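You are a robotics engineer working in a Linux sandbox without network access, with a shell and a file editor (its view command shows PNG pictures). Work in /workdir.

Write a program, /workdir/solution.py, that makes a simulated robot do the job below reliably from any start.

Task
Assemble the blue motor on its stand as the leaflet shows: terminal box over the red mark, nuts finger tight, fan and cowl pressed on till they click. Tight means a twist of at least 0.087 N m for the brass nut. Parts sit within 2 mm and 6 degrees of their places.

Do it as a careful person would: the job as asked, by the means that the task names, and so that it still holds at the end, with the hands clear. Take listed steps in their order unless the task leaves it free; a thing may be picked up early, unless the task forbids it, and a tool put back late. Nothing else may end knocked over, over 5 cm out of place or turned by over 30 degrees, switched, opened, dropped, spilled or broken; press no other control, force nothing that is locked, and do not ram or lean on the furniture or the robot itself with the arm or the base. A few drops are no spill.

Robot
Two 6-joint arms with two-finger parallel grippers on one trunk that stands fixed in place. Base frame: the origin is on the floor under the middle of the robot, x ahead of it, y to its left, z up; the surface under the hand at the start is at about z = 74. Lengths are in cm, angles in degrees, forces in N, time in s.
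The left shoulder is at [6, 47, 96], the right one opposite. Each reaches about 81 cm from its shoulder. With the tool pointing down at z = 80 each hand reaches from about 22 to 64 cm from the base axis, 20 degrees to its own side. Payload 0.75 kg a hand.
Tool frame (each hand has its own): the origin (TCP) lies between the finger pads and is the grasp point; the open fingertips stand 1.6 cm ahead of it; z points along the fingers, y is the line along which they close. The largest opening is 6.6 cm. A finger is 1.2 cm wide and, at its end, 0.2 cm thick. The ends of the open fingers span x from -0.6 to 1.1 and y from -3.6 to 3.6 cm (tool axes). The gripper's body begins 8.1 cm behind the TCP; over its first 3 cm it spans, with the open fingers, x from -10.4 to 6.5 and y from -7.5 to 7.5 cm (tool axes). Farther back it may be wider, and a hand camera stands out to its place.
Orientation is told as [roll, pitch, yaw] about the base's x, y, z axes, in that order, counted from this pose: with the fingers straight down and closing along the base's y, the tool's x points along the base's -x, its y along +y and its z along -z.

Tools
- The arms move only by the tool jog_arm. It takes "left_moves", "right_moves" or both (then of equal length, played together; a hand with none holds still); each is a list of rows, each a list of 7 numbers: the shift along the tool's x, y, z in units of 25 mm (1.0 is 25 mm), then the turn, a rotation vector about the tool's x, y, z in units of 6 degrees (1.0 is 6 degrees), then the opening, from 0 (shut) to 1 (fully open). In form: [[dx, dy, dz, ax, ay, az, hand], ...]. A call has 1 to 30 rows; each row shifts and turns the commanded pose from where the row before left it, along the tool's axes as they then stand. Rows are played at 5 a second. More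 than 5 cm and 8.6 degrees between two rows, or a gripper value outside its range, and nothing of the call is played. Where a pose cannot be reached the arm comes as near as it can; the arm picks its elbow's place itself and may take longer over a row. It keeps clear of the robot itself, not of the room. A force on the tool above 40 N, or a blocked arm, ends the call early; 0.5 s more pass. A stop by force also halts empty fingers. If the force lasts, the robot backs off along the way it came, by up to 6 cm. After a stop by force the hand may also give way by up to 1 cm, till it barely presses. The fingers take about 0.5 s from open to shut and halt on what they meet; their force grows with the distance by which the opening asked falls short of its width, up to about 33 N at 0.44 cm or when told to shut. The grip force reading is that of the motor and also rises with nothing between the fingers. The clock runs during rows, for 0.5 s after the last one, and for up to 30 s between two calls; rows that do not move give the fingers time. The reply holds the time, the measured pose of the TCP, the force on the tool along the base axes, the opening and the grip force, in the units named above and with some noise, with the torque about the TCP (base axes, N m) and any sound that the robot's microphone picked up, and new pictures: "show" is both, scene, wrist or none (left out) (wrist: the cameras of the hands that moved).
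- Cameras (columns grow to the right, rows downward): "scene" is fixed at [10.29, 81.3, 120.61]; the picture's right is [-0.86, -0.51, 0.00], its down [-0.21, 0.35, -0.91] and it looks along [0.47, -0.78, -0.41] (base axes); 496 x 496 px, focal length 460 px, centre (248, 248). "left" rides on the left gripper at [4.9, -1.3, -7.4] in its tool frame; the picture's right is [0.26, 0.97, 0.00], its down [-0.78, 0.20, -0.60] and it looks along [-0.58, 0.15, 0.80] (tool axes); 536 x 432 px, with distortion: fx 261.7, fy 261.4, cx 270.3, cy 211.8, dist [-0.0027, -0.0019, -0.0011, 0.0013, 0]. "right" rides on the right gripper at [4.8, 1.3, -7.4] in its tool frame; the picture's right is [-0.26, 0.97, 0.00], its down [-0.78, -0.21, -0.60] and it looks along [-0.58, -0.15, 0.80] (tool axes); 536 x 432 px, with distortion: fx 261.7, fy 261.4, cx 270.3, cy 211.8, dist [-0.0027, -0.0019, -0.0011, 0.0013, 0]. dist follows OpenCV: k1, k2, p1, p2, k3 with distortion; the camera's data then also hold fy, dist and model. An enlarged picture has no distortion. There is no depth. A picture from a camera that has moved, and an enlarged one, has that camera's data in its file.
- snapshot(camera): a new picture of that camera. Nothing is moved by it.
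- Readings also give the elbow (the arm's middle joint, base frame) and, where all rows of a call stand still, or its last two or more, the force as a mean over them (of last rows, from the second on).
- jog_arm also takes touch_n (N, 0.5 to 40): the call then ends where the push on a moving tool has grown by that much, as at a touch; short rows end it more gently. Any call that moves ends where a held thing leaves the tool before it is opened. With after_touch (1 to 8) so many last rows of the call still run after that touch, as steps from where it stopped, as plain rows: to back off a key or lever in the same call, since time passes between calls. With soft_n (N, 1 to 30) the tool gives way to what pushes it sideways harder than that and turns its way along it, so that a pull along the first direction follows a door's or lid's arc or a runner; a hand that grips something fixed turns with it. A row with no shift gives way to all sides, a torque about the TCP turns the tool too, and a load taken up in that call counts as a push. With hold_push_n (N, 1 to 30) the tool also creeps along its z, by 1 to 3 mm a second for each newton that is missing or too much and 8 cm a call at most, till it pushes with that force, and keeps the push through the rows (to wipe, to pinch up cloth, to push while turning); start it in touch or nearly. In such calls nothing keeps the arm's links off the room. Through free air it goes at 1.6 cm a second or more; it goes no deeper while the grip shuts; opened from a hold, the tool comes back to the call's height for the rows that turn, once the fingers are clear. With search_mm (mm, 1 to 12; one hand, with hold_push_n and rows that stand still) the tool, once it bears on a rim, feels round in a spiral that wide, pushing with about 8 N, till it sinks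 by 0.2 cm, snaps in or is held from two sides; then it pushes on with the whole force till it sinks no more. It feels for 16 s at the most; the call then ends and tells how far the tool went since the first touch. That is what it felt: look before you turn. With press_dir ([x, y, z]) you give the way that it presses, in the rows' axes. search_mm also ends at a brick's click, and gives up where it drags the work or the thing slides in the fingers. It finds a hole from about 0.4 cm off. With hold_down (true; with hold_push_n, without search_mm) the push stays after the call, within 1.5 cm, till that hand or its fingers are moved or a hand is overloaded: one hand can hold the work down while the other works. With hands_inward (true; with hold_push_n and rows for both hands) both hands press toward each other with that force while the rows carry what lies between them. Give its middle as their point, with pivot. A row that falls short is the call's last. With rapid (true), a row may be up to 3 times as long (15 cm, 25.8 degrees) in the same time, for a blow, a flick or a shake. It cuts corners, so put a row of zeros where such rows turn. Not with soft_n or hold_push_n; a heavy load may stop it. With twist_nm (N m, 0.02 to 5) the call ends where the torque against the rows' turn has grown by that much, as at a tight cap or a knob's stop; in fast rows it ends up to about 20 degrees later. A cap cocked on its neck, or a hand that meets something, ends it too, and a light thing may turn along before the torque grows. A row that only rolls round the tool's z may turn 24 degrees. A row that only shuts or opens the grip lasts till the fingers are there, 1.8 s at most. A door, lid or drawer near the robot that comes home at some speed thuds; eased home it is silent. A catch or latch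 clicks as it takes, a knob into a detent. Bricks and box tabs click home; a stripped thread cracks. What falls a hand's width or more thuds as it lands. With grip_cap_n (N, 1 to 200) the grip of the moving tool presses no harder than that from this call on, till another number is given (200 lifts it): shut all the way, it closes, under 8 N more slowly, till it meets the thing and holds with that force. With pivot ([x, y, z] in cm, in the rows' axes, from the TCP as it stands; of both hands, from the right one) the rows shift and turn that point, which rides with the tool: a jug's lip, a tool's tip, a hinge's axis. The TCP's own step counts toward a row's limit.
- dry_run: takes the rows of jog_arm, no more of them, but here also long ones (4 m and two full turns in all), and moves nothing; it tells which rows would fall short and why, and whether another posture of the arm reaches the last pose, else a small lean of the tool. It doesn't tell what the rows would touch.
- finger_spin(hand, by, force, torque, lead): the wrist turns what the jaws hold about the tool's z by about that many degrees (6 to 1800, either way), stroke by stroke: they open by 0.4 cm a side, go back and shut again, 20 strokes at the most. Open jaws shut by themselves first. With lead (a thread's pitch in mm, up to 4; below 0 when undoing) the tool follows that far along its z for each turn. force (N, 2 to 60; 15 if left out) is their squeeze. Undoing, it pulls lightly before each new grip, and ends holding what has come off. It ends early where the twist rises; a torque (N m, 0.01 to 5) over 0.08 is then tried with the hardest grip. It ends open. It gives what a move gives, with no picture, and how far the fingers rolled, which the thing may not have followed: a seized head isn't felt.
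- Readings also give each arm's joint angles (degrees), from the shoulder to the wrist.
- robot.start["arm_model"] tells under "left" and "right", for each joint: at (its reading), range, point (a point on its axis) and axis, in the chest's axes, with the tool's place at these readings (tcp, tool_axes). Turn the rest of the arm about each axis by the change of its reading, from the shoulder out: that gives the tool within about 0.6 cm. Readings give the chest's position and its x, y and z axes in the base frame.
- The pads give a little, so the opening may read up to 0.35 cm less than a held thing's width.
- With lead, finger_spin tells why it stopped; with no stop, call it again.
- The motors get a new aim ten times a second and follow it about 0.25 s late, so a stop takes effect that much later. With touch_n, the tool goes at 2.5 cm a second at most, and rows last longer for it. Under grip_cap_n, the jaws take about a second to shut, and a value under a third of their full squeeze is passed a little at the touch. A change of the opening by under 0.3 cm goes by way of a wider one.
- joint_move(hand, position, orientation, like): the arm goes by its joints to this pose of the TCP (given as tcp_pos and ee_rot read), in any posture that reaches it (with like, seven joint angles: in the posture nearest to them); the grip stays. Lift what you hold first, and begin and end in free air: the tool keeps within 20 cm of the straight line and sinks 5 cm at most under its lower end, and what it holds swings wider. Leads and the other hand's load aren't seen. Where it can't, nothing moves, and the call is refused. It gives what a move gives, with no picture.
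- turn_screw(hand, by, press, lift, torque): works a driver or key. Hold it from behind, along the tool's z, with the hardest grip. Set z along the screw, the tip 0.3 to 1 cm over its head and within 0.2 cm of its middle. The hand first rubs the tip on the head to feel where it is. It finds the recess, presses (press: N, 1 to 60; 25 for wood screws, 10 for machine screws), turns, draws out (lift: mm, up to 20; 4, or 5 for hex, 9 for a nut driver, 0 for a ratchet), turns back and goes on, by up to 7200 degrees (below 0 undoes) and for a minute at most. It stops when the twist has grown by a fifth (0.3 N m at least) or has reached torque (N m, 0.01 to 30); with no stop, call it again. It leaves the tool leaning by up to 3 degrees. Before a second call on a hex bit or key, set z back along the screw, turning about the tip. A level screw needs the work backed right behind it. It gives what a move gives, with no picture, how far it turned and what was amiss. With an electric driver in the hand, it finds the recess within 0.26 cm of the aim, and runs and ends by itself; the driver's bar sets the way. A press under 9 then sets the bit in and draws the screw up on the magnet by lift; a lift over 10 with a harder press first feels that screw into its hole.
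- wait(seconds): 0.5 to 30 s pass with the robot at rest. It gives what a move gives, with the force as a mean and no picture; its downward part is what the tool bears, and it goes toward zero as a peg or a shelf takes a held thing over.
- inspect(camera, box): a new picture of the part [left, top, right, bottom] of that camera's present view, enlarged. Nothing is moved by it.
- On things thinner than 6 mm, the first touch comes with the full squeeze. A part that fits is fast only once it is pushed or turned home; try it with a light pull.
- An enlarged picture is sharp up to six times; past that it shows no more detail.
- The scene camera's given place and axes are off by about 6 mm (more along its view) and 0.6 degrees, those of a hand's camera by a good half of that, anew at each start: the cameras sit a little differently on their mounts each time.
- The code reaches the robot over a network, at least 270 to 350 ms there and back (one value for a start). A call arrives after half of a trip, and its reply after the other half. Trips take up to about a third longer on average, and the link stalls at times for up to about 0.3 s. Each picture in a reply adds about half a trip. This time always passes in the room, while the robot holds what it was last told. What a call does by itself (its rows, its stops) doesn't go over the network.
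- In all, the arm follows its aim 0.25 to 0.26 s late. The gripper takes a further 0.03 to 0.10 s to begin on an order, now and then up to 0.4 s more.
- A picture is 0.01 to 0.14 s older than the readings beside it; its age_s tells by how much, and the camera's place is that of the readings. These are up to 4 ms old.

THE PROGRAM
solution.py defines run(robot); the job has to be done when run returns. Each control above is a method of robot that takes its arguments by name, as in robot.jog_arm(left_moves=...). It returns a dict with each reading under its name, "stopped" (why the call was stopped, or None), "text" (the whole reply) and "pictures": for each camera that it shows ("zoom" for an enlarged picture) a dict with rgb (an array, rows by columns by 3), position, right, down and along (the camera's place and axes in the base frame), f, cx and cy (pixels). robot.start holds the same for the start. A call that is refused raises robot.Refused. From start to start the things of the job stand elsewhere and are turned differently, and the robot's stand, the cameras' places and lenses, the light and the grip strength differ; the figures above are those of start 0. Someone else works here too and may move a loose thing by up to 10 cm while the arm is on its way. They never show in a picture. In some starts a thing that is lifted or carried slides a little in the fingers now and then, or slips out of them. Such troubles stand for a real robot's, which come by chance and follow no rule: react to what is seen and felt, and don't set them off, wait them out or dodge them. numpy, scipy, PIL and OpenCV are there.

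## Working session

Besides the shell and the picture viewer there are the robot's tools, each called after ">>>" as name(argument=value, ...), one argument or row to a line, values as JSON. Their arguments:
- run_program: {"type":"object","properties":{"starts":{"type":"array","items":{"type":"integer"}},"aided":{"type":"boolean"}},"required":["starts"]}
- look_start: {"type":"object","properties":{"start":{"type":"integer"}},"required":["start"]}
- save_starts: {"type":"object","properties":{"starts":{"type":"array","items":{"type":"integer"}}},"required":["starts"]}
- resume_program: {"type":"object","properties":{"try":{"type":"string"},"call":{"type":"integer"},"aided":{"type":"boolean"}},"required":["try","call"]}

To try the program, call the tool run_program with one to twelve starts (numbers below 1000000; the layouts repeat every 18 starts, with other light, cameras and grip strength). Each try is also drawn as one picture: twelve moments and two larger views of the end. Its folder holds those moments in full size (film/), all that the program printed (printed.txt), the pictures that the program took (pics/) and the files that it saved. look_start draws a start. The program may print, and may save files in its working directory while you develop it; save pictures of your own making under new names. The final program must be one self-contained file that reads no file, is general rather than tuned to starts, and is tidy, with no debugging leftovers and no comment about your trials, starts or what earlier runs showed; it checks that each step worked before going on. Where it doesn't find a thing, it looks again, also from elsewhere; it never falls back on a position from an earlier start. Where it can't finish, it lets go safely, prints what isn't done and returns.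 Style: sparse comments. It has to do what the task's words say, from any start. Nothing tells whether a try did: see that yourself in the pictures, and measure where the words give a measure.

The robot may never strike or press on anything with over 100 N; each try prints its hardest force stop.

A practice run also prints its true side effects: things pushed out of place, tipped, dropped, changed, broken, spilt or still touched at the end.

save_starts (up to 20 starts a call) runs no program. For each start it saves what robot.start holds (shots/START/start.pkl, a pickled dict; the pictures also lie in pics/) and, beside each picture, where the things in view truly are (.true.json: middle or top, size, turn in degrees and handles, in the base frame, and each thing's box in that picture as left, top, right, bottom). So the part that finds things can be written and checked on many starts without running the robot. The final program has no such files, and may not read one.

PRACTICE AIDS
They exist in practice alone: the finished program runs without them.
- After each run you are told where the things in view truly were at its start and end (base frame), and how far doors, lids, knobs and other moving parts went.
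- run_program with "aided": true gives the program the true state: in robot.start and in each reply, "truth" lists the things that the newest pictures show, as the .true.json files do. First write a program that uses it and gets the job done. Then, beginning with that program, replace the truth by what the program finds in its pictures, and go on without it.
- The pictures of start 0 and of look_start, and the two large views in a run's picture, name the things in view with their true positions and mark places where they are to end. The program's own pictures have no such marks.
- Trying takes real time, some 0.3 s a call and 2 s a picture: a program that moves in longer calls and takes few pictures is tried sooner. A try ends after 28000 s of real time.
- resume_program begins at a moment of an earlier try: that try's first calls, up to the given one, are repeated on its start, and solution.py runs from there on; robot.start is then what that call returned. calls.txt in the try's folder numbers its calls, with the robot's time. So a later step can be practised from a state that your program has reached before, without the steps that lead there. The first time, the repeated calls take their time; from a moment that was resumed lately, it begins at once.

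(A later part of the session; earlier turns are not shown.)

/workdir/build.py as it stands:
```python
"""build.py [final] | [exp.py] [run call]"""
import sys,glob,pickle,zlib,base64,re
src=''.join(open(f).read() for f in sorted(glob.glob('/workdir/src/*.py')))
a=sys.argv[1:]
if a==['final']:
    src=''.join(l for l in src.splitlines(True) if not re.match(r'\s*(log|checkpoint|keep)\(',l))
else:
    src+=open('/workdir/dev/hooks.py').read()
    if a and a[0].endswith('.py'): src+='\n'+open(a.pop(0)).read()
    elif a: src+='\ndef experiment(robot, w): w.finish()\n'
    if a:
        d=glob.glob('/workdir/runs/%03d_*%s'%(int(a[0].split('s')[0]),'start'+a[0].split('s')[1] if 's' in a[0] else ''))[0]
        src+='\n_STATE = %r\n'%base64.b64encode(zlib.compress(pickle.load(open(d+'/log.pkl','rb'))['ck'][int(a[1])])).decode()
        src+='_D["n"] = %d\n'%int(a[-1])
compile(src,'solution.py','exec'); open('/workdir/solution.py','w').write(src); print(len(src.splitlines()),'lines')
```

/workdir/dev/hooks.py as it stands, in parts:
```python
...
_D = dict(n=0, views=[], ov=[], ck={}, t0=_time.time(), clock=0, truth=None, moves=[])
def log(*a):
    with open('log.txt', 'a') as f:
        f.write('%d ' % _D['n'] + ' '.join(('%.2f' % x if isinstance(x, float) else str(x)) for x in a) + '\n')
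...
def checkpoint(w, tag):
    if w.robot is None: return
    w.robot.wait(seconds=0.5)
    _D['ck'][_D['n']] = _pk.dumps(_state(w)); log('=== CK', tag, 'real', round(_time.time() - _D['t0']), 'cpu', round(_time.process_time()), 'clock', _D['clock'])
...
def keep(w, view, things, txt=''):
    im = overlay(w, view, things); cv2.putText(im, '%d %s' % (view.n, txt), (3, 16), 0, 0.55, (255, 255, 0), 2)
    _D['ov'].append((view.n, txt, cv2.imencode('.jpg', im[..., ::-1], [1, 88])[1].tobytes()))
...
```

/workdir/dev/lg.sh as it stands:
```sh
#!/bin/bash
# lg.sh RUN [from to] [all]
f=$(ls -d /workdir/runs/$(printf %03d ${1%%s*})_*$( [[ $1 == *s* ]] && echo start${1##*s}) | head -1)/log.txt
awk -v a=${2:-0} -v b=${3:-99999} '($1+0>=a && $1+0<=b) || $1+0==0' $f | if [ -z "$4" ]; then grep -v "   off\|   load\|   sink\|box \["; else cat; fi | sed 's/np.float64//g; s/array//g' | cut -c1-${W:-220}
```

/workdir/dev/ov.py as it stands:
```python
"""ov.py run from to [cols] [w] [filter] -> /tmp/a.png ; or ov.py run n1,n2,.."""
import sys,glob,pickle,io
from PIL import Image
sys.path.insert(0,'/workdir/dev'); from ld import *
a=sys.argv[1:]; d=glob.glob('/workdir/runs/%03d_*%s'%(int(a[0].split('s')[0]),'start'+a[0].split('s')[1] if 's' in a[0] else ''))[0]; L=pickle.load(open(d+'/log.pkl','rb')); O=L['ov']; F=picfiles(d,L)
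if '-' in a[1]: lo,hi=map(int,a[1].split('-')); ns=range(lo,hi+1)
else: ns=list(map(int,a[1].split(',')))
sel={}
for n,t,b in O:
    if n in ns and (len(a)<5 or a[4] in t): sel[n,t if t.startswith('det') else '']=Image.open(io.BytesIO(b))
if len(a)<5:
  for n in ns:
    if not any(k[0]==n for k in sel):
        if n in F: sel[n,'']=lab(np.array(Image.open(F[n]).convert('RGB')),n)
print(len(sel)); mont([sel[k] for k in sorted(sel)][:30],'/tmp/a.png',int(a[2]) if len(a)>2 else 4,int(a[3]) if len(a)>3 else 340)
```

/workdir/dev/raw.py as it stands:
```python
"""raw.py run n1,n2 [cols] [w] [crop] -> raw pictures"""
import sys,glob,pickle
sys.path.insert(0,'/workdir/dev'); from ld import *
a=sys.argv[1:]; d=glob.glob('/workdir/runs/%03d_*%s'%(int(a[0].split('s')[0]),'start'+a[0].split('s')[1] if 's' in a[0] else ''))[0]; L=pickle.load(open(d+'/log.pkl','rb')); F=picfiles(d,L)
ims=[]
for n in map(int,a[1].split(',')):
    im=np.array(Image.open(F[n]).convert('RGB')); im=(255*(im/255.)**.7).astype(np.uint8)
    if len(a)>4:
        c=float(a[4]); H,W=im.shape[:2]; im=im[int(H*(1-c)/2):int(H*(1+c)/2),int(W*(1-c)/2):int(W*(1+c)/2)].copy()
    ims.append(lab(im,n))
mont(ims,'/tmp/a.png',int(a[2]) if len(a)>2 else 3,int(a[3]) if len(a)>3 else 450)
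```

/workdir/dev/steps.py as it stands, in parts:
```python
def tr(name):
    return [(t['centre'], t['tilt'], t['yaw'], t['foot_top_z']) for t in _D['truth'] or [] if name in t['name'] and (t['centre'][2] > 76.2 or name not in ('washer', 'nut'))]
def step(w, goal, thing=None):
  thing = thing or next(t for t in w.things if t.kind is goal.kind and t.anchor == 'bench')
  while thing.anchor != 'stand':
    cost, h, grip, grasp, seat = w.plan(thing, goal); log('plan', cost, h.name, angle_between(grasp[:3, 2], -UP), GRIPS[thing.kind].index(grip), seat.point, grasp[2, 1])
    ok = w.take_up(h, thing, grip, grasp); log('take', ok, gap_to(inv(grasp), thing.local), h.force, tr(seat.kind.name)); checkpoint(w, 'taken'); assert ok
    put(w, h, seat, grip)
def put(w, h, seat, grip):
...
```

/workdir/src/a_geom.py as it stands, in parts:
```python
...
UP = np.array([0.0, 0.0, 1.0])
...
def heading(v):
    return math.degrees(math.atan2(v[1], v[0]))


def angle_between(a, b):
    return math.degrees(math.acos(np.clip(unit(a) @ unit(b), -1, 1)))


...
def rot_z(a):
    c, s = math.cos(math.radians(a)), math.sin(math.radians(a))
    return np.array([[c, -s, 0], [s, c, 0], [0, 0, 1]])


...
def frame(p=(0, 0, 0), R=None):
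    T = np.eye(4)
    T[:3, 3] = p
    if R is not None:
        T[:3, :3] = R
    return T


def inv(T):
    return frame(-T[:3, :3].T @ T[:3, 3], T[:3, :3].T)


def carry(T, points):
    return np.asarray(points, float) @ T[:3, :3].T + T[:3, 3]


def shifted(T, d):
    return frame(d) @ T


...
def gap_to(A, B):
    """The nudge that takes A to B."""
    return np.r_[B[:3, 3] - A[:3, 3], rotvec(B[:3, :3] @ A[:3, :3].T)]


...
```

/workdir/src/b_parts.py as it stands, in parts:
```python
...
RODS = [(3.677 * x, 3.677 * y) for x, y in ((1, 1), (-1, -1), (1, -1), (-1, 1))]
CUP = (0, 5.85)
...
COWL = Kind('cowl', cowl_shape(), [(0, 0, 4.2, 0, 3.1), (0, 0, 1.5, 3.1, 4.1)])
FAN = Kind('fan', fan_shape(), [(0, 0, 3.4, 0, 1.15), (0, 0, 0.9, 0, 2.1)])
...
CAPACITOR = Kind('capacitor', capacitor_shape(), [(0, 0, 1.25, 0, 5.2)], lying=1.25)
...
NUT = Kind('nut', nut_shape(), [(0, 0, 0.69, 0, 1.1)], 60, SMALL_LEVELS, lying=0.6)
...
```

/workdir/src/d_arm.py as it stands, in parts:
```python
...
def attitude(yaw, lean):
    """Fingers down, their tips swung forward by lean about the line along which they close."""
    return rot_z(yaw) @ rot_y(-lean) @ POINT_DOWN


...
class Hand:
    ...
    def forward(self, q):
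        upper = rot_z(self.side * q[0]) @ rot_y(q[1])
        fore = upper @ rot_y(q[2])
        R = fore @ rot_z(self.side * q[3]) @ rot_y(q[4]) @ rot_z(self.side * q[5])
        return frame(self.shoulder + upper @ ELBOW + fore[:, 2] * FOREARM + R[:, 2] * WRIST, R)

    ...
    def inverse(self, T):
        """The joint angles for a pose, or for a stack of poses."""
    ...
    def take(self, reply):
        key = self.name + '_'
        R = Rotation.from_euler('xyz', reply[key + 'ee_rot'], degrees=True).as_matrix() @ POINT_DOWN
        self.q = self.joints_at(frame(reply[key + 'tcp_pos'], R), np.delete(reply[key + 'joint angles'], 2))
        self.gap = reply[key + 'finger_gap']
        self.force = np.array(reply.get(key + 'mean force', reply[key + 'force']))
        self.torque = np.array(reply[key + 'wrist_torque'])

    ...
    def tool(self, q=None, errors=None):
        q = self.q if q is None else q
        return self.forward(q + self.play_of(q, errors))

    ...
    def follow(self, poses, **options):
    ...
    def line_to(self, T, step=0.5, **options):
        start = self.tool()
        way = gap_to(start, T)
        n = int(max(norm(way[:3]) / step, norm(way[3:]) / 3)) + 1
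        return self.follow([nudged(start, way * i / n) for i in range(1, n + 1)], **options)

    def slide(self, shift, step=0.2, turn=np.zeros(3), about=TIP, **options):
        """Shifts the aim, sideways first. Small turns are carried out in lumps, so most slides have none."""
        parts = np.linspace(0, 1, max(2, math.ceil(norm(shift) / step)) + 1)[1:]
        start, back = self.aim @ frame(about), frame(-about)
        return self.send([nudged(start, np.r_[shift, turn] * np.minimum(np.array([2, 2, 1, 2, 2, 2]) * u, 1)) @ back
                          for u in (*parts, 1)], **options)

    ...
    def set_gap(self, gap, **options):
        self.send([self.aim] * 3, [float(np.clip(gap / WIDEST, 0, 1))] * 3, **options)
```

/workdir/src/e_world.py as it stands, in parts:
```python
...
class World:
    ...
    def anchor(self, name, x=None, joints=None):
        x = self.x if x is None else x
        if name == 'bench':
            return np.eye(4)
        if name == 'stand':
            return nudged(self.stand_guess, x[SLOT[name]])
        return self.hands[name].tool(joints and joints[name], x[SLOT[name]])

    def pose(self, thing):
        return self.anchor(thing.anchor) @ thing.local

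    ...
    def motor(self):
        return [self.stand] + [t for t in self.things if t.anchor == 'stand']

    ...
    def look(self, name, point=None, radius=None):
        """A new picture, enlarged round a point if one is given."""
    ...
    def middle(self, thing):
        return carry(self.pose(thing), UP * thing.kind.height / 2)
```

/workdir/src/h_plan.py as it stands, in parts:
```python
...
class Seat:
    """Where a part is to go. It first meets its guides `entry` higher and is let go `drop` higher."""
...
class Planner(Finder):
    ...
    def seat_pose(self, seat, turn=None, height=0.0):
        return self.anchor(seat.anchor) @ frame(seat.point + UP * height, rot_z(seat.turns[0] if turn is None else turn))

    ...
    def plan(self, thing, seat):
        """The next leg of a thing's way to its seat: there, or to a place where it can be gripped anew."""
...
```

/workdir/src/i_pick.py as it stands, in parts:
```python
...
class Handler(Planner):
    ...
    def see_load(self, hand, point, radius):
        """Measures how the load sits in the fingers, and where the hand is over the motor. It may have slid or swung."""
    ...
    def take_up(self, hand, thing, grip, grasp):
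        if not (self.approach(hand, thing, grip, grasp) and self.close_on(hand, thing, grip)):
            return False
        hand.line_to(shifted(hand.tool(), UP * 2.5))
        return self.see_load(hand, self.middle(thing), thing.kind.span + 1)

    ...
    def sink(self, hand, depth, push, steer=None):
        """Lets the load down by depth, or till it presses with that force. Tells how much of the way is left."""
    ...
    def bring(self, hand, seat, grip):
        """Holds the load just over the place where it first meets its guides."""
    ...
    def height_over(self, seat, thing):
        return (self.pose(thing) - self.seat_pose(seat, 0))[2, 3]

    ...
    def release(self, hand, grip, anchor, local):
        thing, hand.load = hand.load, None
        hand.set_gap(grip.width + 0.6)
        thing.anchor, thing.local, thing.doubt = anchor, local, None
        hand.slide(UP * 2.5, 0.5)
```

View /tmp/a.png

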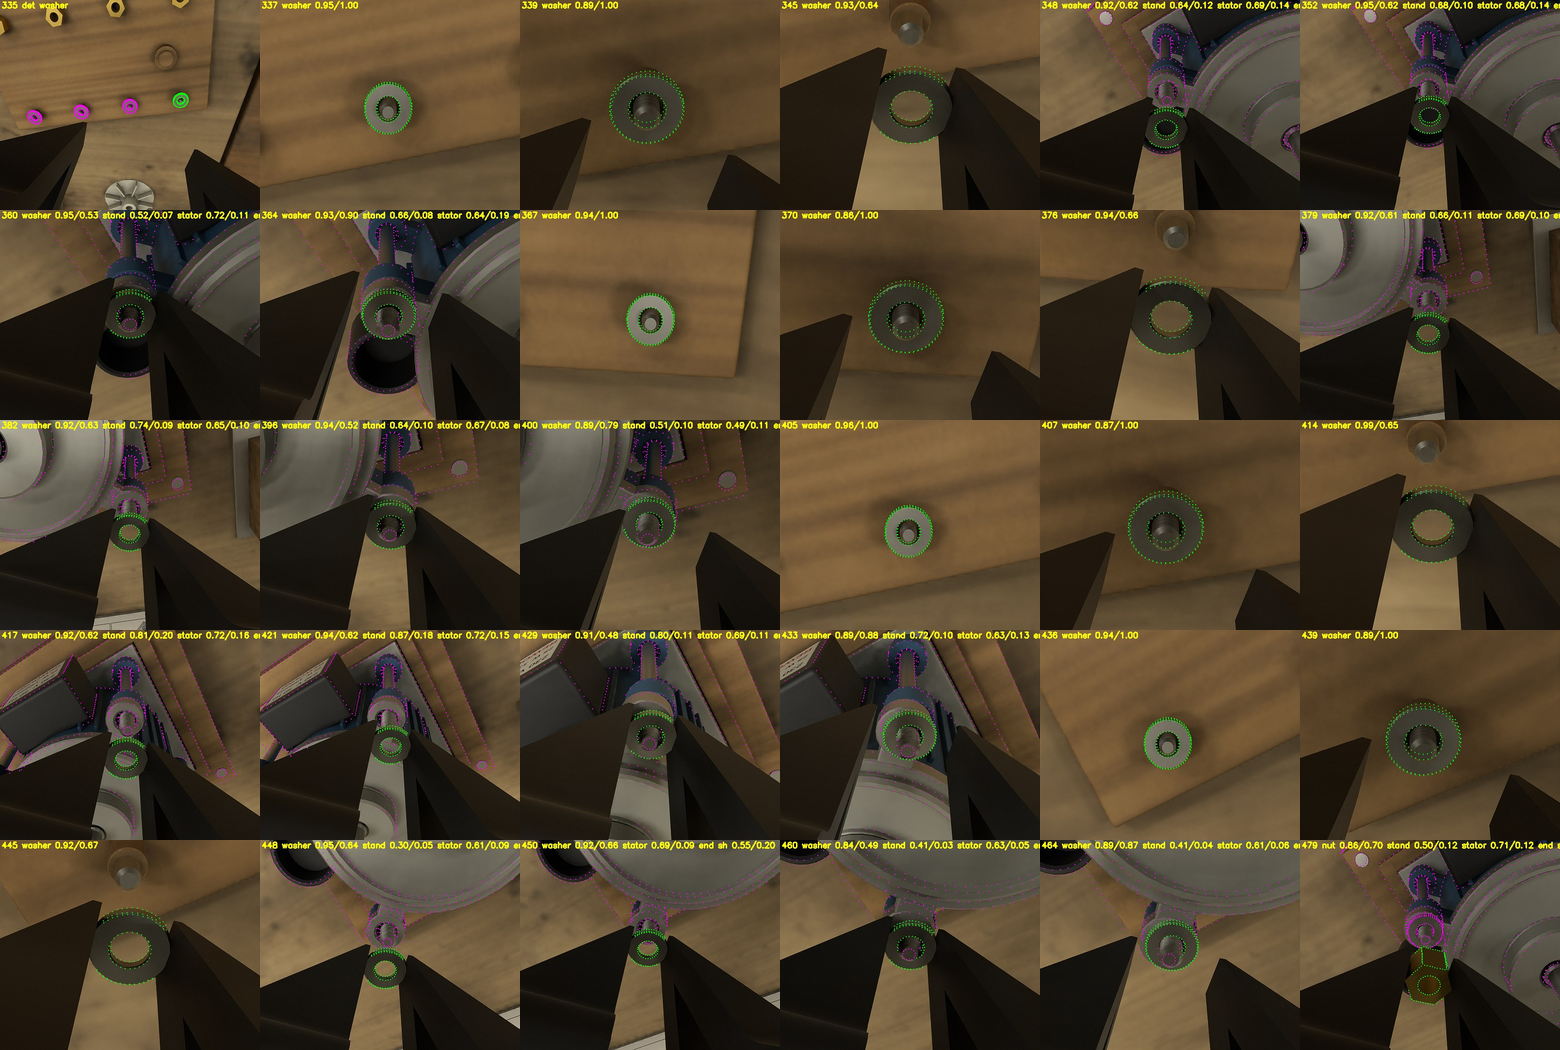

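```bash
cd /workdir
cat dev/steps.py > dev/x12.py; cat >> dev/x12.py <<'EOF'
def experiment(robot, w):
    h = w.hands['left']; seat = Seat(NUT, 7.38, .67, .3, RODS[0]); t = h.load; axis = w.seat_pose(seat, 0)[:3, 3]
    def show(tag):
        v = w.look('left', axis + UP, 2.5); keep(w, v, [t] + w.motor(), tag); log(tag, w.height_over(seat, t), h.gap, h.force, h.torque, h.q, tr('nut'))
    w.sink(h, w.height_over(seat, t), 6, axis); show('sunk'); checkpoint(w, 'on')
    for by in (180, 360, 1080, 1080):
        r = robot.finger_spin(hand='left', by=by, force=15, torque=0.12, lead=1.0); h.take(r); show('spin')
        log([k for k in r if not k.startswith(('left_', 'right_'))], r['stopped'], r['clock'])
EOF
python build.py dev/x12.py 41 486
```

```text
1743 lines
```

>>> resume_program(
  try="041_start4",
  call=486,
  aided=true,
)

```text
start 4: the program ran to its end; ended at 1051 s after 12 calls; force stops 0; side effects: mo shield is still touched; picture: runs/042_start4/film.png
truly, at the start (base frame, cm): rotor middle [45.7, 30.3, 80.7], turned -137.0 degrees; spacer ring middle [32.2, 43.7, 75.9], turned -78.0 degrees; ball bearing middle [33.0, 37.7, 75.4], turned -78.0 degrees; ball bearing middle [34.2, 31.8, 75.4], turned -78.0 degrees; stator middle [45.7, -6.6, 77.3], turned 56.0 degrees; end shield middle [28.5, 10.2, 75.1], turned -34.0 degrees; run capacitor middle [28.4, -4.9, 76.6], turned 180.0 degrees; tie rod washer middle [35.7, 45.6, 76.0], turned -78.0 degrees; tie rod washer middle [36.7, 40.9, 76.0], turned -78.0 degrees; tie rod washer middle [37.6, 36.2, 76.0], turned -78.0 degrees; tie rod washer middle [38.6, 31.5, 76.0], turned -78.0 degrees; cooling fan middle [51.1, 41.8, 75.0], turned -102.0 degrees; fan cowl middle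 [54.4, -25.3, 76.1], turned -66.0 degrees; brass nut middle [27.9, 44.0, 75.5], turned -78.0 degrees; brass nut middle [28.8, 39.3, 75.5], turned -61.0 degrees; brass nut middle [29.8, 34.6, 75.5], turned -44.0 degrees
truly, at the end (base frame, cm): rotor middle [44.7, 12.9, 81.5], turned -151.0 degrees; stator middle [43.8, 11.5, 81.4], turned -91.0 degrees; end shield middle [44.6, 12.9, 85.4], turned 0.0 degrees; run capacitor middle [28.4, -4.9, 76.6], turned 180.0 degrees; cooling fan middle [51.1, 41.8, 75.0], turned -102.0 degrees; fan cowl middle [54.4, -25.3, 76.1], turned -66.0 degrees; brass nut middle [27.9, 44.0, 75.5], turned -78.0 degrees; brass nut middle [28.9, 39.3, 75.5], turned -61.0 degrees; brass nut middle [29.9, 34.6, 75.5], turned -44.0 degrees; brass nut middle [40.9, 9.2, 86.5], turned -137.0 degrees; motor flange middle [44.6, 12.9, 81.8], turned -90.0 degrees; rotor block middle [53.6, 28.0, 76.6], turned -90.0 degrees; new brush unit middle [31.5, -43.8, 75.6], turned -82.0 degrees; new brush unit middle [31.5, -48.2, 75.6], turned -90.0 degrees; spares tray middle [31.6, -46.0, 74.4], turned -86.0 degrees; peg board middle [33.3, 37.7, 75.2], turned -78.0 degrees
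```

```bash
cd /workdir && W=420 dev/lg.sh 42 0 9999 all; python dev/raw.py 42 $(grep -E "^[0-9]+ (sunk|spin)" runs/042_start4/log.txt | cut -d' ' -f1 | paste -sd,) 3 450
```

```text
486    sink 0.89 [ 0.96 -0.44  2.61] [ 0.01 -0.02]
487    sink 0.67 [-0.6 -0.4  5.2] [ 0.01 -0.03]
488    sink 0.65 [ 0.2 -1.4 11.7] [ 0.02 -0.04]
489 sunk 0.66 1.27 [ 0.2 -1.4 11.7] [0.27 0.24 0.04] [46.87 36.23 70.49  2.01 72.28 -1.58] [([40.9, 9.2, 86.6], 0, -45.0, [86.1, 87.2])]
490 === CK on real 183 cpu 1 clock 891.50
491   ! finger_spin fingers rolled: 180.0 / strokes: 3
492 spin 0.81 6.58 [ 2.6  -2.47  0.89] [0.08 0.22 0.03] [ 47.36  36.86  69.12   0.75  74.35 -43.16] [([40.9, 9.2, 86.6], 0, -178.0, [86.0, 87.1])]
492 ['stopped', 'text', 'clock', 'chest position', 'chest axes', 'fingers rolled', 'strokes', 'truth', 'pictures'] None 945.50
493   ! finger_spin fingers rolled: 112.0 / strokes: 4 / stopped: the grip shut on nothing
494 spin -0.33 2.26 [-2.93  5.69  2.19] [-0.14 -0.09  0.09] [ 46.88  37.84  69.65   0.17  73.72 -28.78] [([40.9, 9.2, 86.5], 0, 61.0, [86.0, 87.1])]
494 ['stopped', 'text', 'clock', 'chest position', 'chest axes', 'fingers rolled', 'strokes', 'truth', 'pictures'] the grip shut on nothing 1016.30
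495   ! finger_spin fingers rolled: 0.0 / strokes: 0 / stopped: the jaws are shut, and hold nothing
496 spin -0.34 2.15 [-4.45  7.37  3.63] [ 0.04 -0.19  0.05] [ 46.87  37.89  69.6    0.17  74.07 -28.99] [([40.9, 9.2, 86.5], 0, 52.0, [86.0, 87.1])]
496 ['stopped', 'text', 'clock', 'chest position', 'chest axes', 'fingers rolled', 'strokes', 'truth', 'pictures'] the jaws are shut, and hold nothing 1019.30
497   ! finger_spin fingers rolled: 0.0 / strokes: 1 / stopped: the grip shut on nothing
498 spin 0.07 0.00 [1.59 0.12 2.47] [ 0.08 -0.02  0.  ] [ 45.82  37.04  70.34  -0.2   74.65 -43.32] [([40.9, 9.2, 86.5], 0, -137.0, [85.9, 87.0])]
498 ['stopped', 'text', 'clock', 'chest position', 'chest axes', 'fingers rolled', 'strokes', 'truth', 'pictures'] the grip shut on nothing 1050.20
498 END real 394 cpu 1 clock 1050.20
```

View /tmp/a.png

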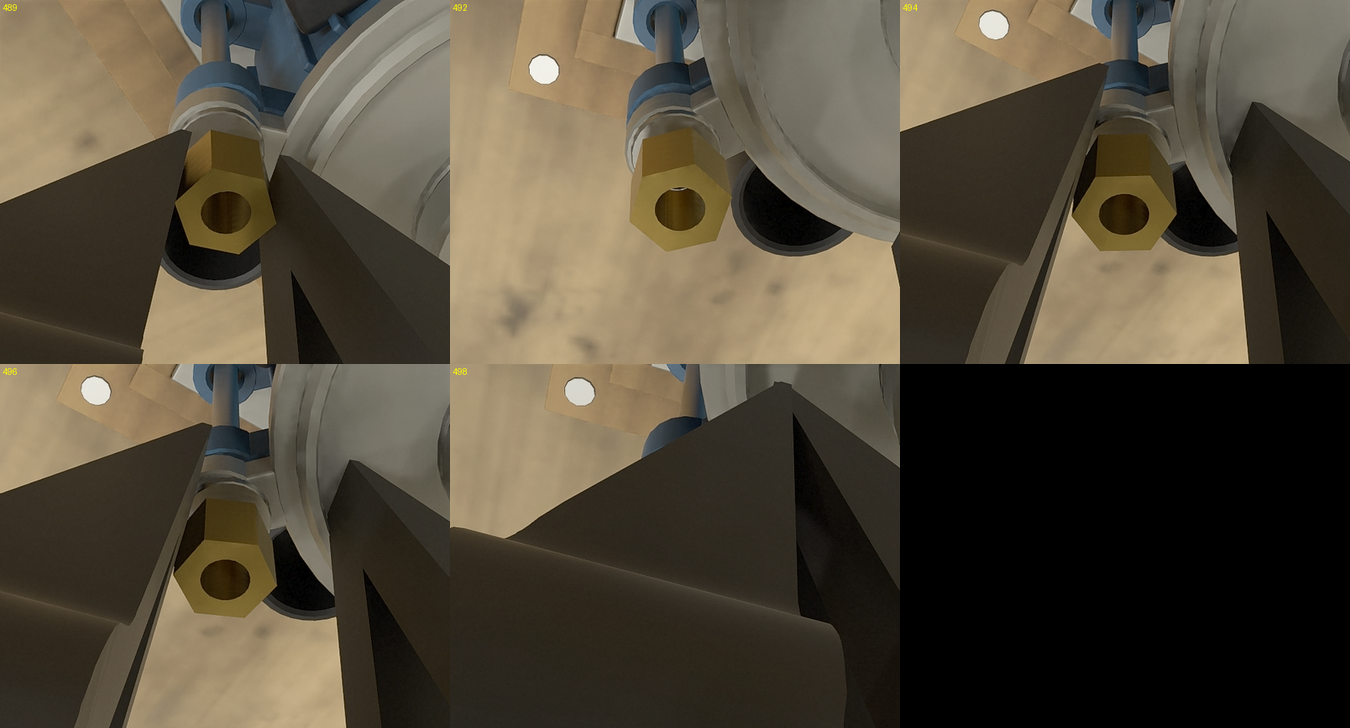

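```bash
cd /workdir
cat dev/steps.py > dev/x13.py; cat >> dev/x13.py <<'EOF'
def experiment(robot, w):
    h = w.hands['left']; seat = Seat(NUT, 7.38, .67, .3, RODS[0]); t = h.load; axis = w.seat_pose(seat, 0)[:3, 3]
    pad = np.array([0.25, 0, 1.58]); point = axis + UP * .55
    def show(tag):
        v = w.look('left', axis + UP, 2.5); keep(w, v, [t] + w.motor(), tag); log(tag, tr('nut'))
    def st(tag, why=None): log(tag, carry(h.tool(), pad) - point, 'yaw', heading(-h.tool()[:, 0]), 'gap', h.gap, h.force, h.torque, 'lag', h.inverse(h.aim) - h.q, _D['clock'], why)
    about = lambda T, a: frame(axis, rot_z(a)) @ frame(-axis) @ T
    T = shifted(h.tool(), -UP * .2)
    why = h.follow([about(T, -a) for a in np.linspace(0, 30, 6)[1:]]); st('t30', why); show('pic')
    h.slide(UP * 1.5); st('pull'); show('pic')
    h.line_to(about(T, -30)); st('back')
    h.follow([about(T, -a) for a in np.linspace(30, 120, 13)[1:]]); st('t120'); show('pic')
    h.load = None; t.anchor, t.local, t.doubt = 'stand', frame(seat.point), None
    end = heading(-h.tool()[:, 0]); fix = np.zeros(3)
    at = lambda a: frame(point + fix - attitude(end + a, 0) @ pad, attitude(end + a, 0))
    for i in range(12):
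        h.set_gap(2.4)
        why = h.follow([at(a) for a in np.linspace(0, 240, 31)[1:]]); st('back', why)
        fix -= .7 * (carry(h.tool(), pad) - point)
        h.set_gap(0); st('shut')
        if i == 7: checkpoint(w, 'late')
        why = h.follow([at(a) for a in np.linspace(240, 0, 31)[1:]], twist_nm=0.15); st('turn', why)
        if i % 3 == 0 or why: show('pic')
        if why: break
    for i in range(6):
        why = h.slide(np.zeros(3), turn=-2 * UP); st('more', why)
    show('pic')
EOF
python build.py dev/x13.py 42 490
```

```text
1762 lines
```

>>> resume_program(
  try="042_start4",
  call=490,
  aided=true,
)

```text
start 4: the program ran to its end; ended at 1096 s after 72 calls; force stops 0; side effects: mo nut is still touched; picture: runs/043_start4/film.png
truly, at the start (base frame, cm): rotor middle [45.7, 30.3, 80.7], turned -137.0 degrees; spacer ring middle [32.2, 43.7, 75.9], turned -78.0 degrees; ball bearing middle [33.0, 37.7, 75.4], turned -78.0 degrees; ball bearing middle [34.2, 31.8, 75.4], turned -78.0 degrees; stator middle [45.7, -6.6, 77.3], turned 56.0 degrees; end shield middle [28.5, 10.2, 75.1], turned -34.0 degrees; run capacitor middle [28.4, -4.9, 76.6], turned 180.0 degrees; tie rod washer middle [35.7, 45.6, 76.0], turned -78.0 degrees; tie rod washer middle [36.7, 40.9, 76.0], turned -78.0 degrees; tie rod washer middle [37.6, 36.2, 76.0], turned -78.0 degrees; tie rod washer middle [38.6, 31.5, 76.0], turned -78.0 degrees; cooling fan middle [51.1, 41.8, 75.0], turned -102.0 degrees; fan cowl middle [54.4, -25.3, 76.1], turned -66.0 degrees; brass nut middle [27.9, 44.0, 75.5], turned -78.0 degrees; brass nut middle [28.8, 39.3, 75.5], turned -61.0 degrees; brass nut middle [29.8, 34.6, 75.5], turned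 -44.0 degrees
truly, at the end (base frame, cm): rotor middle [44.5, 12.9, 81.5], turned -151.0 degrees; stator middle [43.7, 11.5, 81.4], turned -91.0 degrees; end shield middle [44.5, 12.9, 85.4], turned 0.0 degrees; run capacitor middle [28.4, -4.9, 76.6], turned 180.0 degrees; tie rod washer middle [48.2, 16.7, 85.4], turned -108.0 degrees; tie rod washer middle [40.8, 16.7, 85.4], turned -109.0 degrees; tie rod washer middle [40.8, 9.3, 85.4], turned -111.0 degrees; cooling fan middle [51.1, 41.8, 75.0], turned -102.0 degrees; fan cowl middle [54.4, -25.3, 76.1], turned -66.0 degrees; brass nut middle [27.9, 44.0, 75.5], turned -78.0 degrees; brass nut middle [28.9, 39.3, 75.5], turned -61.0 degrees; brass nut middle [29.9, 34.6, 75.5], turned -44.0 degrees; brass nut middle [40.9, 9.3, 86.0], turned -31.0 degrees; motor flange middle [44.6, 13.0, 81.8], turned -90.0 degrees; rotor block middle [53.6, 28.0, 76.6], turned -90.0 degrees; new brush unit middle [31.5, -43.8, 75.6], turned -82.0 degrees
```

```bash
cd /workdir && W=330 dev/lg.sh 43 0 9999 all
```

```text
491 t30 [ 0.04 -0.04  0.33] yaw -75.84 gap 1.27 [-1.9  2.4 11.7] [0.07 0.05 0.03] lag [ 0.19 -0.24  0.38 -0.   -0.76 -0.47] 893.70 None
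492 pic [([40.9, 9.2, 86.6], 0, -75.0, [86.0, 87.1])]
493 pull [-0.04  0.1   0.42] yaw -75.93 gap 1.27 [-2.4  4.  -8.9] [-0.34 -0.18  0.01] lag [ 0.19 -1.34 -0.48  0.07  0.46 -0.33] 897.10 None
494 pic [([40.8, 9.3, 86.7], 0, -74.0, [86.1, 87.2])]
495 back [0.02 0.03 0.35] yaw -76.13 gap 1.27 [ 4.7 -3.8  4.2] [0.28 0.3  0.01] lag [ 0.1  -1.88  0.27 -0.01 -0.81 -0.35] 899.00 None
496 t120 [ 0.06 -0.05  0.34] yaw -165.96 gap 1.27 [ 5.  -4.3 -1.2] [-0.14  0.01  0.04] lag [ 0.12 -1.75  0.05  0.12 -0.24 -0.46] 902.50 None
497 pic [([40.9, 9.3, 86.6], 0, -164.0, [86.0, 87.1])]
500 back [ 0.06 -0.12 -0.08] yaw 74.02 gap 2.37 [ 7.3 -7.9 -1.3] [ 0.19  0.07 -0.03] lag [-0.09 -2.19  0.25  0.06 -0.26  0.26] 913.00 None
501 shut [ 0.01 -0.12 -0.07] yaw 74.12 gap 1.27 [ 8.05 -8.29 -0.16] [ 0.21 -0.01 -0.08] lag [-0.1  -2.09  0.08 -0.03 -0.15  0.18] 914.70 None
503 turn [ 0.07  0.06 -0.14] yaw -165.77 gap 1.27 [ 4.4 -3.4 -2.3] [-0.28 -0.14  0.07] lag [-0.11 -2.17 -0.02  0.08  0.04 -0.47] 923.10 None
504 pic [([40.9, 9.3, 86.5], 0, -43.0, [86.0, 87.1])]
507 back [-0.08  0.   -0.01] yaw 74.02 gap 2.37 [ 6.9 -8.  -1.5] [-0.06  0.03  0.  ] lag [-0.12 -2.05  0.03  0.   -0.27  0.25] 933.70 None
508 shut [-0.03  0.01 -0.  ] yaw 74.31 gap 1.27 [ 8.26 -8.85 -0.27] [ 0.2   0.24 -0.03] lag [-0.1  -1.89 -0.25  0.05  0.15 -0.03] 935.40 None
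510 turn [ 0.02  0.01 -0.05] yaw -165.87 gap 1.27 [ 8.4 -9.8 -0.6] [0.22 0.2  0.02] lag [-0.23 -1.98 -0.19  0.08  0.08 -0.49] 944.50 None
513 back [-0.09  0.05  0.07] yaw 74.02 gap 2.37 [ 6.6 -8.1 -0.8] [ 0.14  0.08 -0.02] lag [-0.13 -1.75 -0.38 -0.03 -0.05  0.25] 954.50 None
514 shut [-0.01  0.05  0.09] yaw 74.53 gap 1.26 [ 4.82 -4.95 -1.27] [-0.14 -0.15  0.01] lag [-0.09 -1.75 -0.33  0.03  0.04 -0.24] 956.10 None
516 turn [-0.07 -0.   -0.01] yaw -165.68 gap 1.26 [ 7.4 -8.2  0. ] [-0.04  0.2   0.04] lag [-0.34 -1.71 -0.51  0.07  0.09 -0.79] 964.50 None
519 back [-0.02  0.12 -0.01] yaw 74.12 gap 2.37 [ 7.5 -8.2 -1. ] [ 0.14  0.06 -0.01] lag [-0.2  -1.57 -0.75  0.04  0.22 -0.03] 974.50 None
520 shut [0.02 0.16 0.04] yaw 74.22 gap 1.25 [ 0.59 -0.12 -3.77] [-0.23 -0.22  0.03] lag [-0.13 -1.54 -0.7   0.03  0.13 -0.06] 976.10 None
522 turn [-0.13  0.01 -0.06] yaw -165.97 gap 1.25 [ 7.3 -8.7 -0.3] [ 0.14  0.06 -0.01] lag [-0.21 -1.55 -0.91  0.05  0.28 -0.26] 984.60 None
523 pic [([40.9, 9.3, 86.3], 0, -36.0, [85.8, 86.9])]
526 back [-0.02 -0.    0.07] yaw 73.93 gap 2.44 [ 7.2 -8.2 -0.7] [ 0.17  0.07 -0.05] lag [-0.18 -1.61 -0.54 -0.1  -0.01  0.23] 995.00 None
527 shut [-0.01  0.02  0.08] yaw 74.23 gap 1.25 [ 2.97 -3.39 -0.56] [-0.22  0.    0.02] lag [-0.22 -1.56 -0.61  0.04  0.04 -0.16] 996.70 None
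529 turn [-0.    0.02  0.03] yaw -165.67 gap 1.23 [ 3.3 -3.  -0.3] [-0.24 -0.17  0.  ] lag [-0.13 -1.4  -0.9   0.12  0.38 -0.5 ] 1005.10 None
532 back [-0.14  0.    0.1 ] yaw 74.01 gap 2.43 [ 4.6 -4.9 -1.9] [-0.07 -0.04  0.01] lag [-0.26 -1.28 -0.98 -0.15  0.23  0.07] 1015.60 None
533 shut [0.01 0.09 0.12] yaw 74.33 gap 1.21 [ 5.93 -5.8  -0.56] [ 0.14  0.07 -0.02] lag [-0.11 -1.26 -0.98 -0.08  0.3  -0.12] 1017.30 None
535 turn [-0.07 -0.    0.07] yaw -165.56 gap 1.10 [ 5.3 -5.9  0.3] [-0.22  0.03  0.09] lag [-0.3  -1.29 -0.88  0.16  0.05 -0.8 ] 1025.80 None
538 back [0.05 0.08 0.02] yaw 74.12 gap 2.41 [ 6.6 -6.9 -1.9] [0.12 0.12 0.  ] lag [-0.17 -1.33 -0.92 -0.05  0.15  0.02] 1035.80 None
539 shut [0.03 0.07 0.03] yaw 74.12 gap 1.10 [ 5.85 -6.16 -0.47] [ 0.19  0.01 -0.04] lag [-0.18 -1.31 -0.93 -0.06  0.16  0.01] 1037.50 None
541 turn [-0.09 -0.02 -0.02] yaw -165.56 gap 1.10 [ 7.4 -8.2 -0.1] [0.11 0.2  0.02] lag [-0.23 -1.41 -0.82  0.1  -0.03 -0.71] 1046.00 None
542 pic [([40.9, 9.3, 86.1], 0, -15.0, [85.6, 86.7])]
545 back [-0.09  0.    0.05] yaw 73.72 gap 2.41 [ 6.  -6.4 -0.6] [ 0.15  0.16 -0.01] lag [-0.27 -1.19 -1.07 -0.06  0.16  0.32] 1056.50 None
546 shut [-0.03 -0.02  0.06] yaw 74.02 gap 1.10 [ 8.26 -8.75 -0.25] [ 0.19  0.27 -0.03] lag [-0.26 -1.07 -1.28 -0.    0.57  0.01] 1058.20 None
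547 === CK late real 243 cpu 1 clock 1059.50
549 turn [ 0.02  0.01 -0.01] yaw -165.78 gap 1.10 [  9.9 -10.8   0.2] [ 0.33  0.07 -0.03] lag [-0.2  -1.03 -1.43  0.16  0.67 -0.47] 1067.80 None
552 back [-0.06 -0.02  0.04] yaw 73.83 gap 2.41 [ 6.6 -6.5 -1.1] [ 0.22  0.07 -0.06] lag [-0.3  -1.23 -0.96 -0.1   0.01  0.2 ] 1078.00 None
553 shut [-0.02 -0.04  0.05] yaw 74.13 gap 1.10 [ 6.69 -6.77 -0.32] [ 0.17  0.23 -0.03] lag [-0.3  -1.21 -0.99 -0.05  0.12 -0.12] 1079.70 None
554   ! jog_arm stopped in row 18 (left hand): the torque grew by the amount asked; the commanded pose is now the measured one
554 turn [-0.01  0.03  0.  ] yaw -53.57 gap 1.10 [ 1.3 -1.3  0.8] [-0.03  0.1  -0.09] lag [ 0. -0.  0. -0. -0.  0.] 1085.20 stopped in row 18 (left hand): the torque grew by the amount asked; the commanded pose is now the measured one
555 pic [([40.9, 9.3, 86.0], 0, -23.0, [85.5, 86.6])]
556 more [-0.02  0.04  0.  ] yaw -53.87 gap 1.10 [-3.83  3.55 -0.4 ] [-0.1  -0.25  0.13] lag [ 0.    0.06 -0.12  0.02  0.1  -1.7 ] 1087.30 None
557 more [-0.03  0.05 -0.  ] yaw -55.57 gap 1.10 [-4.03  4.01  0.04] [-0.13 -0.26  0.09] lag [ 0.04  0.08 -0.15 -0.08  0.12 -1.93] 1088.80 None
558 more [-0.02  0.04 -0.  ] yaw -57.27 gap 1.12 [ 1.6  -2.42  1.45] [0.09 0.14 0.2 ] lag [ 0.04  0.08 -0.14 -0.08  0.13 -2.23] 1090.40 None
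559 more [-0.03  0.05 -0.  ] yaw -59.47 gap 1.12 [-4.49  3.94  0.11] [-0.1  -0.31  0.2 ] lag [ 0.06  0.15 -0.26 -0.11  0.25 -2.  ] 1091.90 None
560 more [-0.03  0.06 -0.  ] yaw -61.57 gap 1.12 [-4.19  4.54  0.26] [-0.1  -0.32  0.23] lag [ 0.07  0.16 -0.29 -0.11  0.26 -1.89] 1093.40 None
561 more [-0.03  0.06 -0.  ] yaw -62.87 gap 1.12 [-0.44 -0.4   0.16] [0.02 0.08 0.23] lag [ 0.08  0.18 -0.32 -0.11  0.3  -2.57] 1094.90 None
562 pic [([40.9, 9.3, 86.0], 0, -31.0, [85.5, 86.6])]
562 END real 312 cpu 2 clock 1094.90
```

```bash
cd /workdir
cat dev/steps.py > dev/x14.py; cat >> dev/x14.py <<'EOF'
def experiment(robot, w):
    h = w.hands['left']; h.aim = h.forward(h.q + [0.08, 0.18, -0.32, -0.11, 0.3, -2.57]); h.drift = 99
    for i in range(12):
        why = h.slide(np.zeros(3), turn=-5 * UP); log('more', heading(-h.tool()[:, 0]), h.gap, h.torque, why)
    r = robot.wait(seconds=1); log([k for k in r if k.startswith('left')], r['left_wrist_torque'])
    w.look('left'); log(tr('nut'))
    h.set_gap(2.4); h.slide(UP * 3, .5)
    for seat in (Seat(FAN, 8.3, 1.8), Seat(COWL, 7.2, 3)):
        thing = next(t for t in w.things if t.kind is seat.kind)
        while True:
            cost, h, grip, grasp, to = w.plan(thing, seat); log('plan', cost, h.name, angle_between(grasp[:3, 2], -UP), to.point)
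            ok = w.take_up(h, thing, grip, grasp); log('take', ok, gap_to(inv(grasp), thing.local), tr(seat.kind.name)); assert ok
            if to is seat: break
            put(w, h, to, grip)
        turn = w.bring(h, seat, grip); checkpoint(w, 'hover'); axis = w.seat_pose(seat, 0)[:3, 3]
        w.sink(h, w.height_over(seat, thing) + .3, 6, axis); w.see_load(h, w.middle(thing), 6); log('rest', w.height_over(seat, thing), tr(seat.kind.name)); checkpoint(w, 'rest')
        for i in range(12):
            h.heard = ''; why = h.slide(-UP * .25); log('press', w.height_over(seat, thing), h.force, why)
            if why or 'click' in h.heard or h.force[2] > 30: break
        w.see_load(h, w.middle(thing), 6); log('pressed', w.height_over(seat, thing), tr(seat.kind.name))
        w.release(h, grip, 'stand', inv(w.anchor('stand')) @ w.pose(thing)); keep(w, w.look(h.name, w.middle(thing), 6), w.motor()); log(tr(seat.kind.name)); checkpoint(w, 'placed')
    step(w, Seat(CAPACITOR, 1.4, 2.1, 0, CUP))
EOF
python build.py dev/x14.py 43 547 562
```

```text
1757 lines
```

>>> resume_program(
  try="043_start4",
  call=562,
  aided=true,
)

```text
start 4: the program ran to its end; ended at 1282 s after 103 calls; force stops 0; side effects: mo fan is still touched; picture: runs/044_start4/film.png
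truly, at the start (base frame, cm): rotor middle [45.7, 30.3, 80.7], turned -137.0 degrees; spacer ring middle [32.2, 43.7, 75.9], turned -78.0 degrees; ball bearing middle [33.0, 37.7, 75.4], turned -78.0 degrees; ball bearing middle [34.2, 31.8, 75.4], turned -78.0 degrees; stator middle [45.7, -6.6, 77.3], turned 56.0 degrees; end shield middle [28.5, 10.2, 75.1], turned -34.0 degrees; run capacitor middle [28.4, -4.9, 76.6], turned 180.0 degrees; tie rod washer middle [35.7, 45.6, 76.0], turned -78.0 degrees; tie rod washer middle [36.7, 40.9, 76.0], turned -78.0 degrees; tie rod washer middle [37.6, 36.2, 76.0], turned -78.0 degrees; tie rod washer middle [38.6, 31.5, 76.0], turned -78.0 degrees; cooling fan middle [51.1, 41.8, 75.0], turned -102.0 degrees; fan cowl middle [54.4, -25.3, 76.1], turned -66.0 degrees; brass nut middle [27.9, 44.0, 75.5], turned -78.0 degrees; brass nut middle [28.8, 39.3, 75.5], turned -61.0 degrees; brass nut middle [29.8, 34.6, 75.5], turned -44.0 degrees
truly, at the end (base frame, cm): rotor middle [44.5, 13.0, 81.5], turned -159.0 degrees; ball bearing middle [44.5, 13.0, 84.9], turned -120.0 degrees; stator middle [43.7, 11.6, 81.4], turned -91.0 degrees; end shield middle [44.5, 13.0, 85.4], turned 0.0 degrees; run capacitor middle [28.4, -4.9, 76.6], turned 180.0 degrees; tie rod washer middle [40.9, 9.3, 85.4], turned -113.0 degrees; tie rod washer middle [48.2, 9.3, 85.4], turned -94.0 degrees; cooling fan middle [26.6, 6.0, 90.9], turned -172.0 degrees; fan cowl middle [26.7, 6.1, 76.1], turned -19.0 degrees; brass nut middle [27.9, 44.0, 75.5], turned -78.0 degrees; brass nut middle [28.9, 39.3, 75.5], turned -61.0 degrees; brass nut middle [29.9, 34.6, 75.5], turned -44.0 degrees; brass nut middle [40.8, 9.3, 86.0], turned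 -43.0 degrees; motor flange middle [44.6, 13.0, 81.8], turned -90.0 degrees; new brush unit middle [31.5, -43.8, 75.6], turned -82.0 degrees; new brush unit middle [31.5, -48.2, 75.6], turned -90.0 degrees
Traceback (most recent call last):
  File "solution.py", line 1707, in run
    experiment(r, w)
    ~~~~~~~~~~^^^^^^
  File "solution.py", line 1744, in experiment
    ok = w.take_up(h, thing, grip, grasp); log('take', ok, gap_to(inv(grasp), thing.local), tr(seat.kind.name)); assert ok
                                                                                                                        ^^
AssertionError
```

```bash
cd /workdir && W=200 dev/lg.sh 44 | grep -v sees; python dev/ov.py 44 576-999 6 260
```

```text
563 more -67.67 1.12 [-0.08  0.    0.25] None
564 more -72.97 1.13 [-0.14 -0.35  0.28] None
565 more -77.36 1.14 [-0.21 -0.25  0.33] None
566 more -82.76 1.18 [-0.22 -0.15  0.3 ] None
567 more -87.84 1.21 [-0.22 -0.13  0.29] None
568 more -92.65 1.23 [-0.05  0.07  0.22] None
569 more -97.84 1.26 [-0.11 -0.01  0.22] None
570 more -103.23 1.27 [-0.21 -0.12  0.22] None
571 more -108.52 1.27 [-0.18 -0.22  0.12] None
572 more -113.42 1.26 [0.12 0.15 0.09] None
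573 more -118.92 1.23 [-0.15 -0.19  0.03] None
574 more -124.61 1.17 [-0.24 -0.14 -0.05] None
575 ['left_tcp_pos', 'left_ee_rot', 'left_force', 'left_mean force', 'left_wrist_torque', 'left_finger_gap', 'left_finger_force', 'left_joint angles', 'left_elbow'] [-0.23, -0.21, -0.07]
576 [([40.9, 9.3, 86.0], 0, -44.0, [85.5, 86.6])]
578 plan 0.15 left 0.00 [0.  0.  8.3]
582   fit left fan 0.94/1.00 d [ 0.13  0.06 -0.07  0.02  0.08  0.36]
584   fit left fan 0.93/0.91 d [ 0.05 -0.05  0.01  0.05 -0.07 -0.05]
588 gap 1.62 for 1.80
590   fit left fan 0.88/0.71 d [-0.02  0.03  0.02  0.54 -0.06  0.  ]
590 take True [-0.01  0.03 -0.03 -0.54 -0.12 -0.15] [([51.3, 42.0, 77.7], 1, -103.0, [76.6, 78.8]), ([54.4, -25.3, 76.1], 0, -66.0, [74.0, 78.1])]
590 bring 0.11 135
592   fit left fan 0.82/0.69 stand 0.54/0.16 stator 0.66/0.18 end sh 0.69/0.29 nut 0.59/1.00 washer 0.72/0.40 washer 0.82/0.47 washer 0.98/0.48 d [ 0.05 -0.03 -0.06 -0.24  0.09  0.08]
595   fit left fan 0.84/0.69 stand 0.66/0.17 stator 0.61/0.18 end sh 0.60/0.28 nut 0.61/1.00 washer 0.76/0.40 washer 0.65/0.49 washer 0.95/0.52 d [ 0.01 -0.    0.01 -0.   -0.06  0.03]
599 === CK hover real 366 cpu 4 clock 1161.80
607   ! jog_arm heard: snap
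608   fit left fan 0.87/0.75 stand 0.59/0.15 stator 0.53/0.18 end sh 0.60/0.36 nut 0.61/1.00 washer 0.76/0.40 washer 0.80/0.88 washer 0.92/0.30 washer 0.79/0.40 d [ 0.   -0.    0.02 -0.19  0.14  0.  ]
608 rest 0.10 [([44.6, 13.0, 87.6], 0, -150.0, [86.6, 88.7]), ([54.4, -25.3, 76.1], 0, -66.0, [74.0, 78.1])]
609 === CK rest real 399 cpu 5 clock 1176.80
610 press 0.07 [ 0.8 -1.6 12.9] None
611 press 0.07 [ 0.5 -1.9 14.5] None
612 press 0.07 [ 0.  -0.3 16.3] None
613 press 0.06 [-1.9  0.2 20.1] None
614 press 0.06 [-2.2  2.1 20.8] None
615 press 0.05 [-4.   2.4 23.1] None
616 press 0.02 [-4.7  3.7 24.9] None
617 press -0.07 [-4.6  3.7 24.3] None
618 press -0.19 [-4.9  3.5 28.1] None
619 press -0.23 [-6.9  4.2 28.5] None
620 press -0.33 [-7.6  5.3 28.6] None
621 press -0.37 [-10.5   8.3  28.3] None
622   fit left fan 0.73/0.69 stand 0.47/0.14 stator 0.54/0.14 end sh 0.41/0.39 rotor 0.20/0.06 nut 0.42/1.00 washer 0.78/0.41 washer 0.57/0.86 washer 0.70/0.27 d [-0.22  0.23  0.28  3.14  3.13  0.01]
622 pressed -0.06 [([44.6, 12.9, 87.6], 1, -157.0, [86.5, 88.7]), ([54.4, -25.3, 76.1], 0, -66.0, [74.0, 78.1])]
625 [([44.5, 13.0, 87.6], 1, -158.0, [86.5, 88.7]), ([54.4, -25.3, 76.1], 0, -66.0, [74.0, 78.1])]
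626 === CK placed real 469 cpu 6 clock 1207.00
626 plan 2.77 right 0.00 [26.39  6.   74.  ]
627   ! jog_arm heard: pop
631   fit right cowl 0.88/1.00 d [ 0.09  0.09 -0.14 -0.01  0.09 -0.1 ]
633   fit right cowl 0.85/0.86 d [ 0.01  0.08 -0.04 -0.02  0.08 -0.09]
637 gap 2.90 for 3.00
639   fit right cowl 0.80/0.70 d [-0.08  0.09 -0.   -0.16  0.11 -0.05]
639 take True [ 0.07  0.11 -0.02  0.17 -0.35  0.68] [([54.2, -25.2, 78.3], 0, -65.0, [76.2, 80.4])]
639 bring 0.14 45
642   fit right cowl 0.83/0.70 d [0.   0.04 0.02 0.07 0.03 0.03]
645   fit right cowl 0.82/0.71 d [ 0.   -0.    0.   -0.02 -0.04  0.  ]
648 === CK hover real 503 cpu 9 clock 1250.20
655   fit right cowl 0.82/0.71 d [ 0.02 -0.   -0.    0.04 -0.47  0.04]
655 thread True [ 0.21  0.32 -0.21 -0.14 -0.09  0.36] [([27.0, 6.2, 76.1], 0, -20.0, [74.0, 78.1])]
656 === CK down real 513 cpu 9 clock 1262.20
659   fit right cowl 0.83/0.73 d [-0.04  0.19 -0.17 -0.39 -0.03  0.  ]
659 placed [-0.04  0.19 -0.17 -0.39 -0.03  0.  ] [([26.7, 6.1, 76.1], 0, -19.0, [74.0, 78.1])]
660 === CK placed real 518 cpu 10 clock 1268.00
660 plan 0.10 left 0.00 [0.  0.  7.2]
665 take False [ 26.09   6.    69.12  90.   155.88   0.  ] [([26.7, 6.1, 76.1], 0, -19.0, [74.0, 78.1])]
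665 Traceback (most recent call last):
  File "solution.py", line 1707, in run
    experiment(r, w)
    ~~~~~~~~~~^^^^^^
  File "solution.py", line 1744, in experiment
    ok = w.take_up(h, thing, grip, grasp); log('take', ok, gap_to(inv(grasp), thing.local), tr(seat.kind.name)); assert ok
                                                                                                                        ^^
AssertionError

665 END real 526 cpu 10 clock 1281.10
pics 18 views 17
17
```

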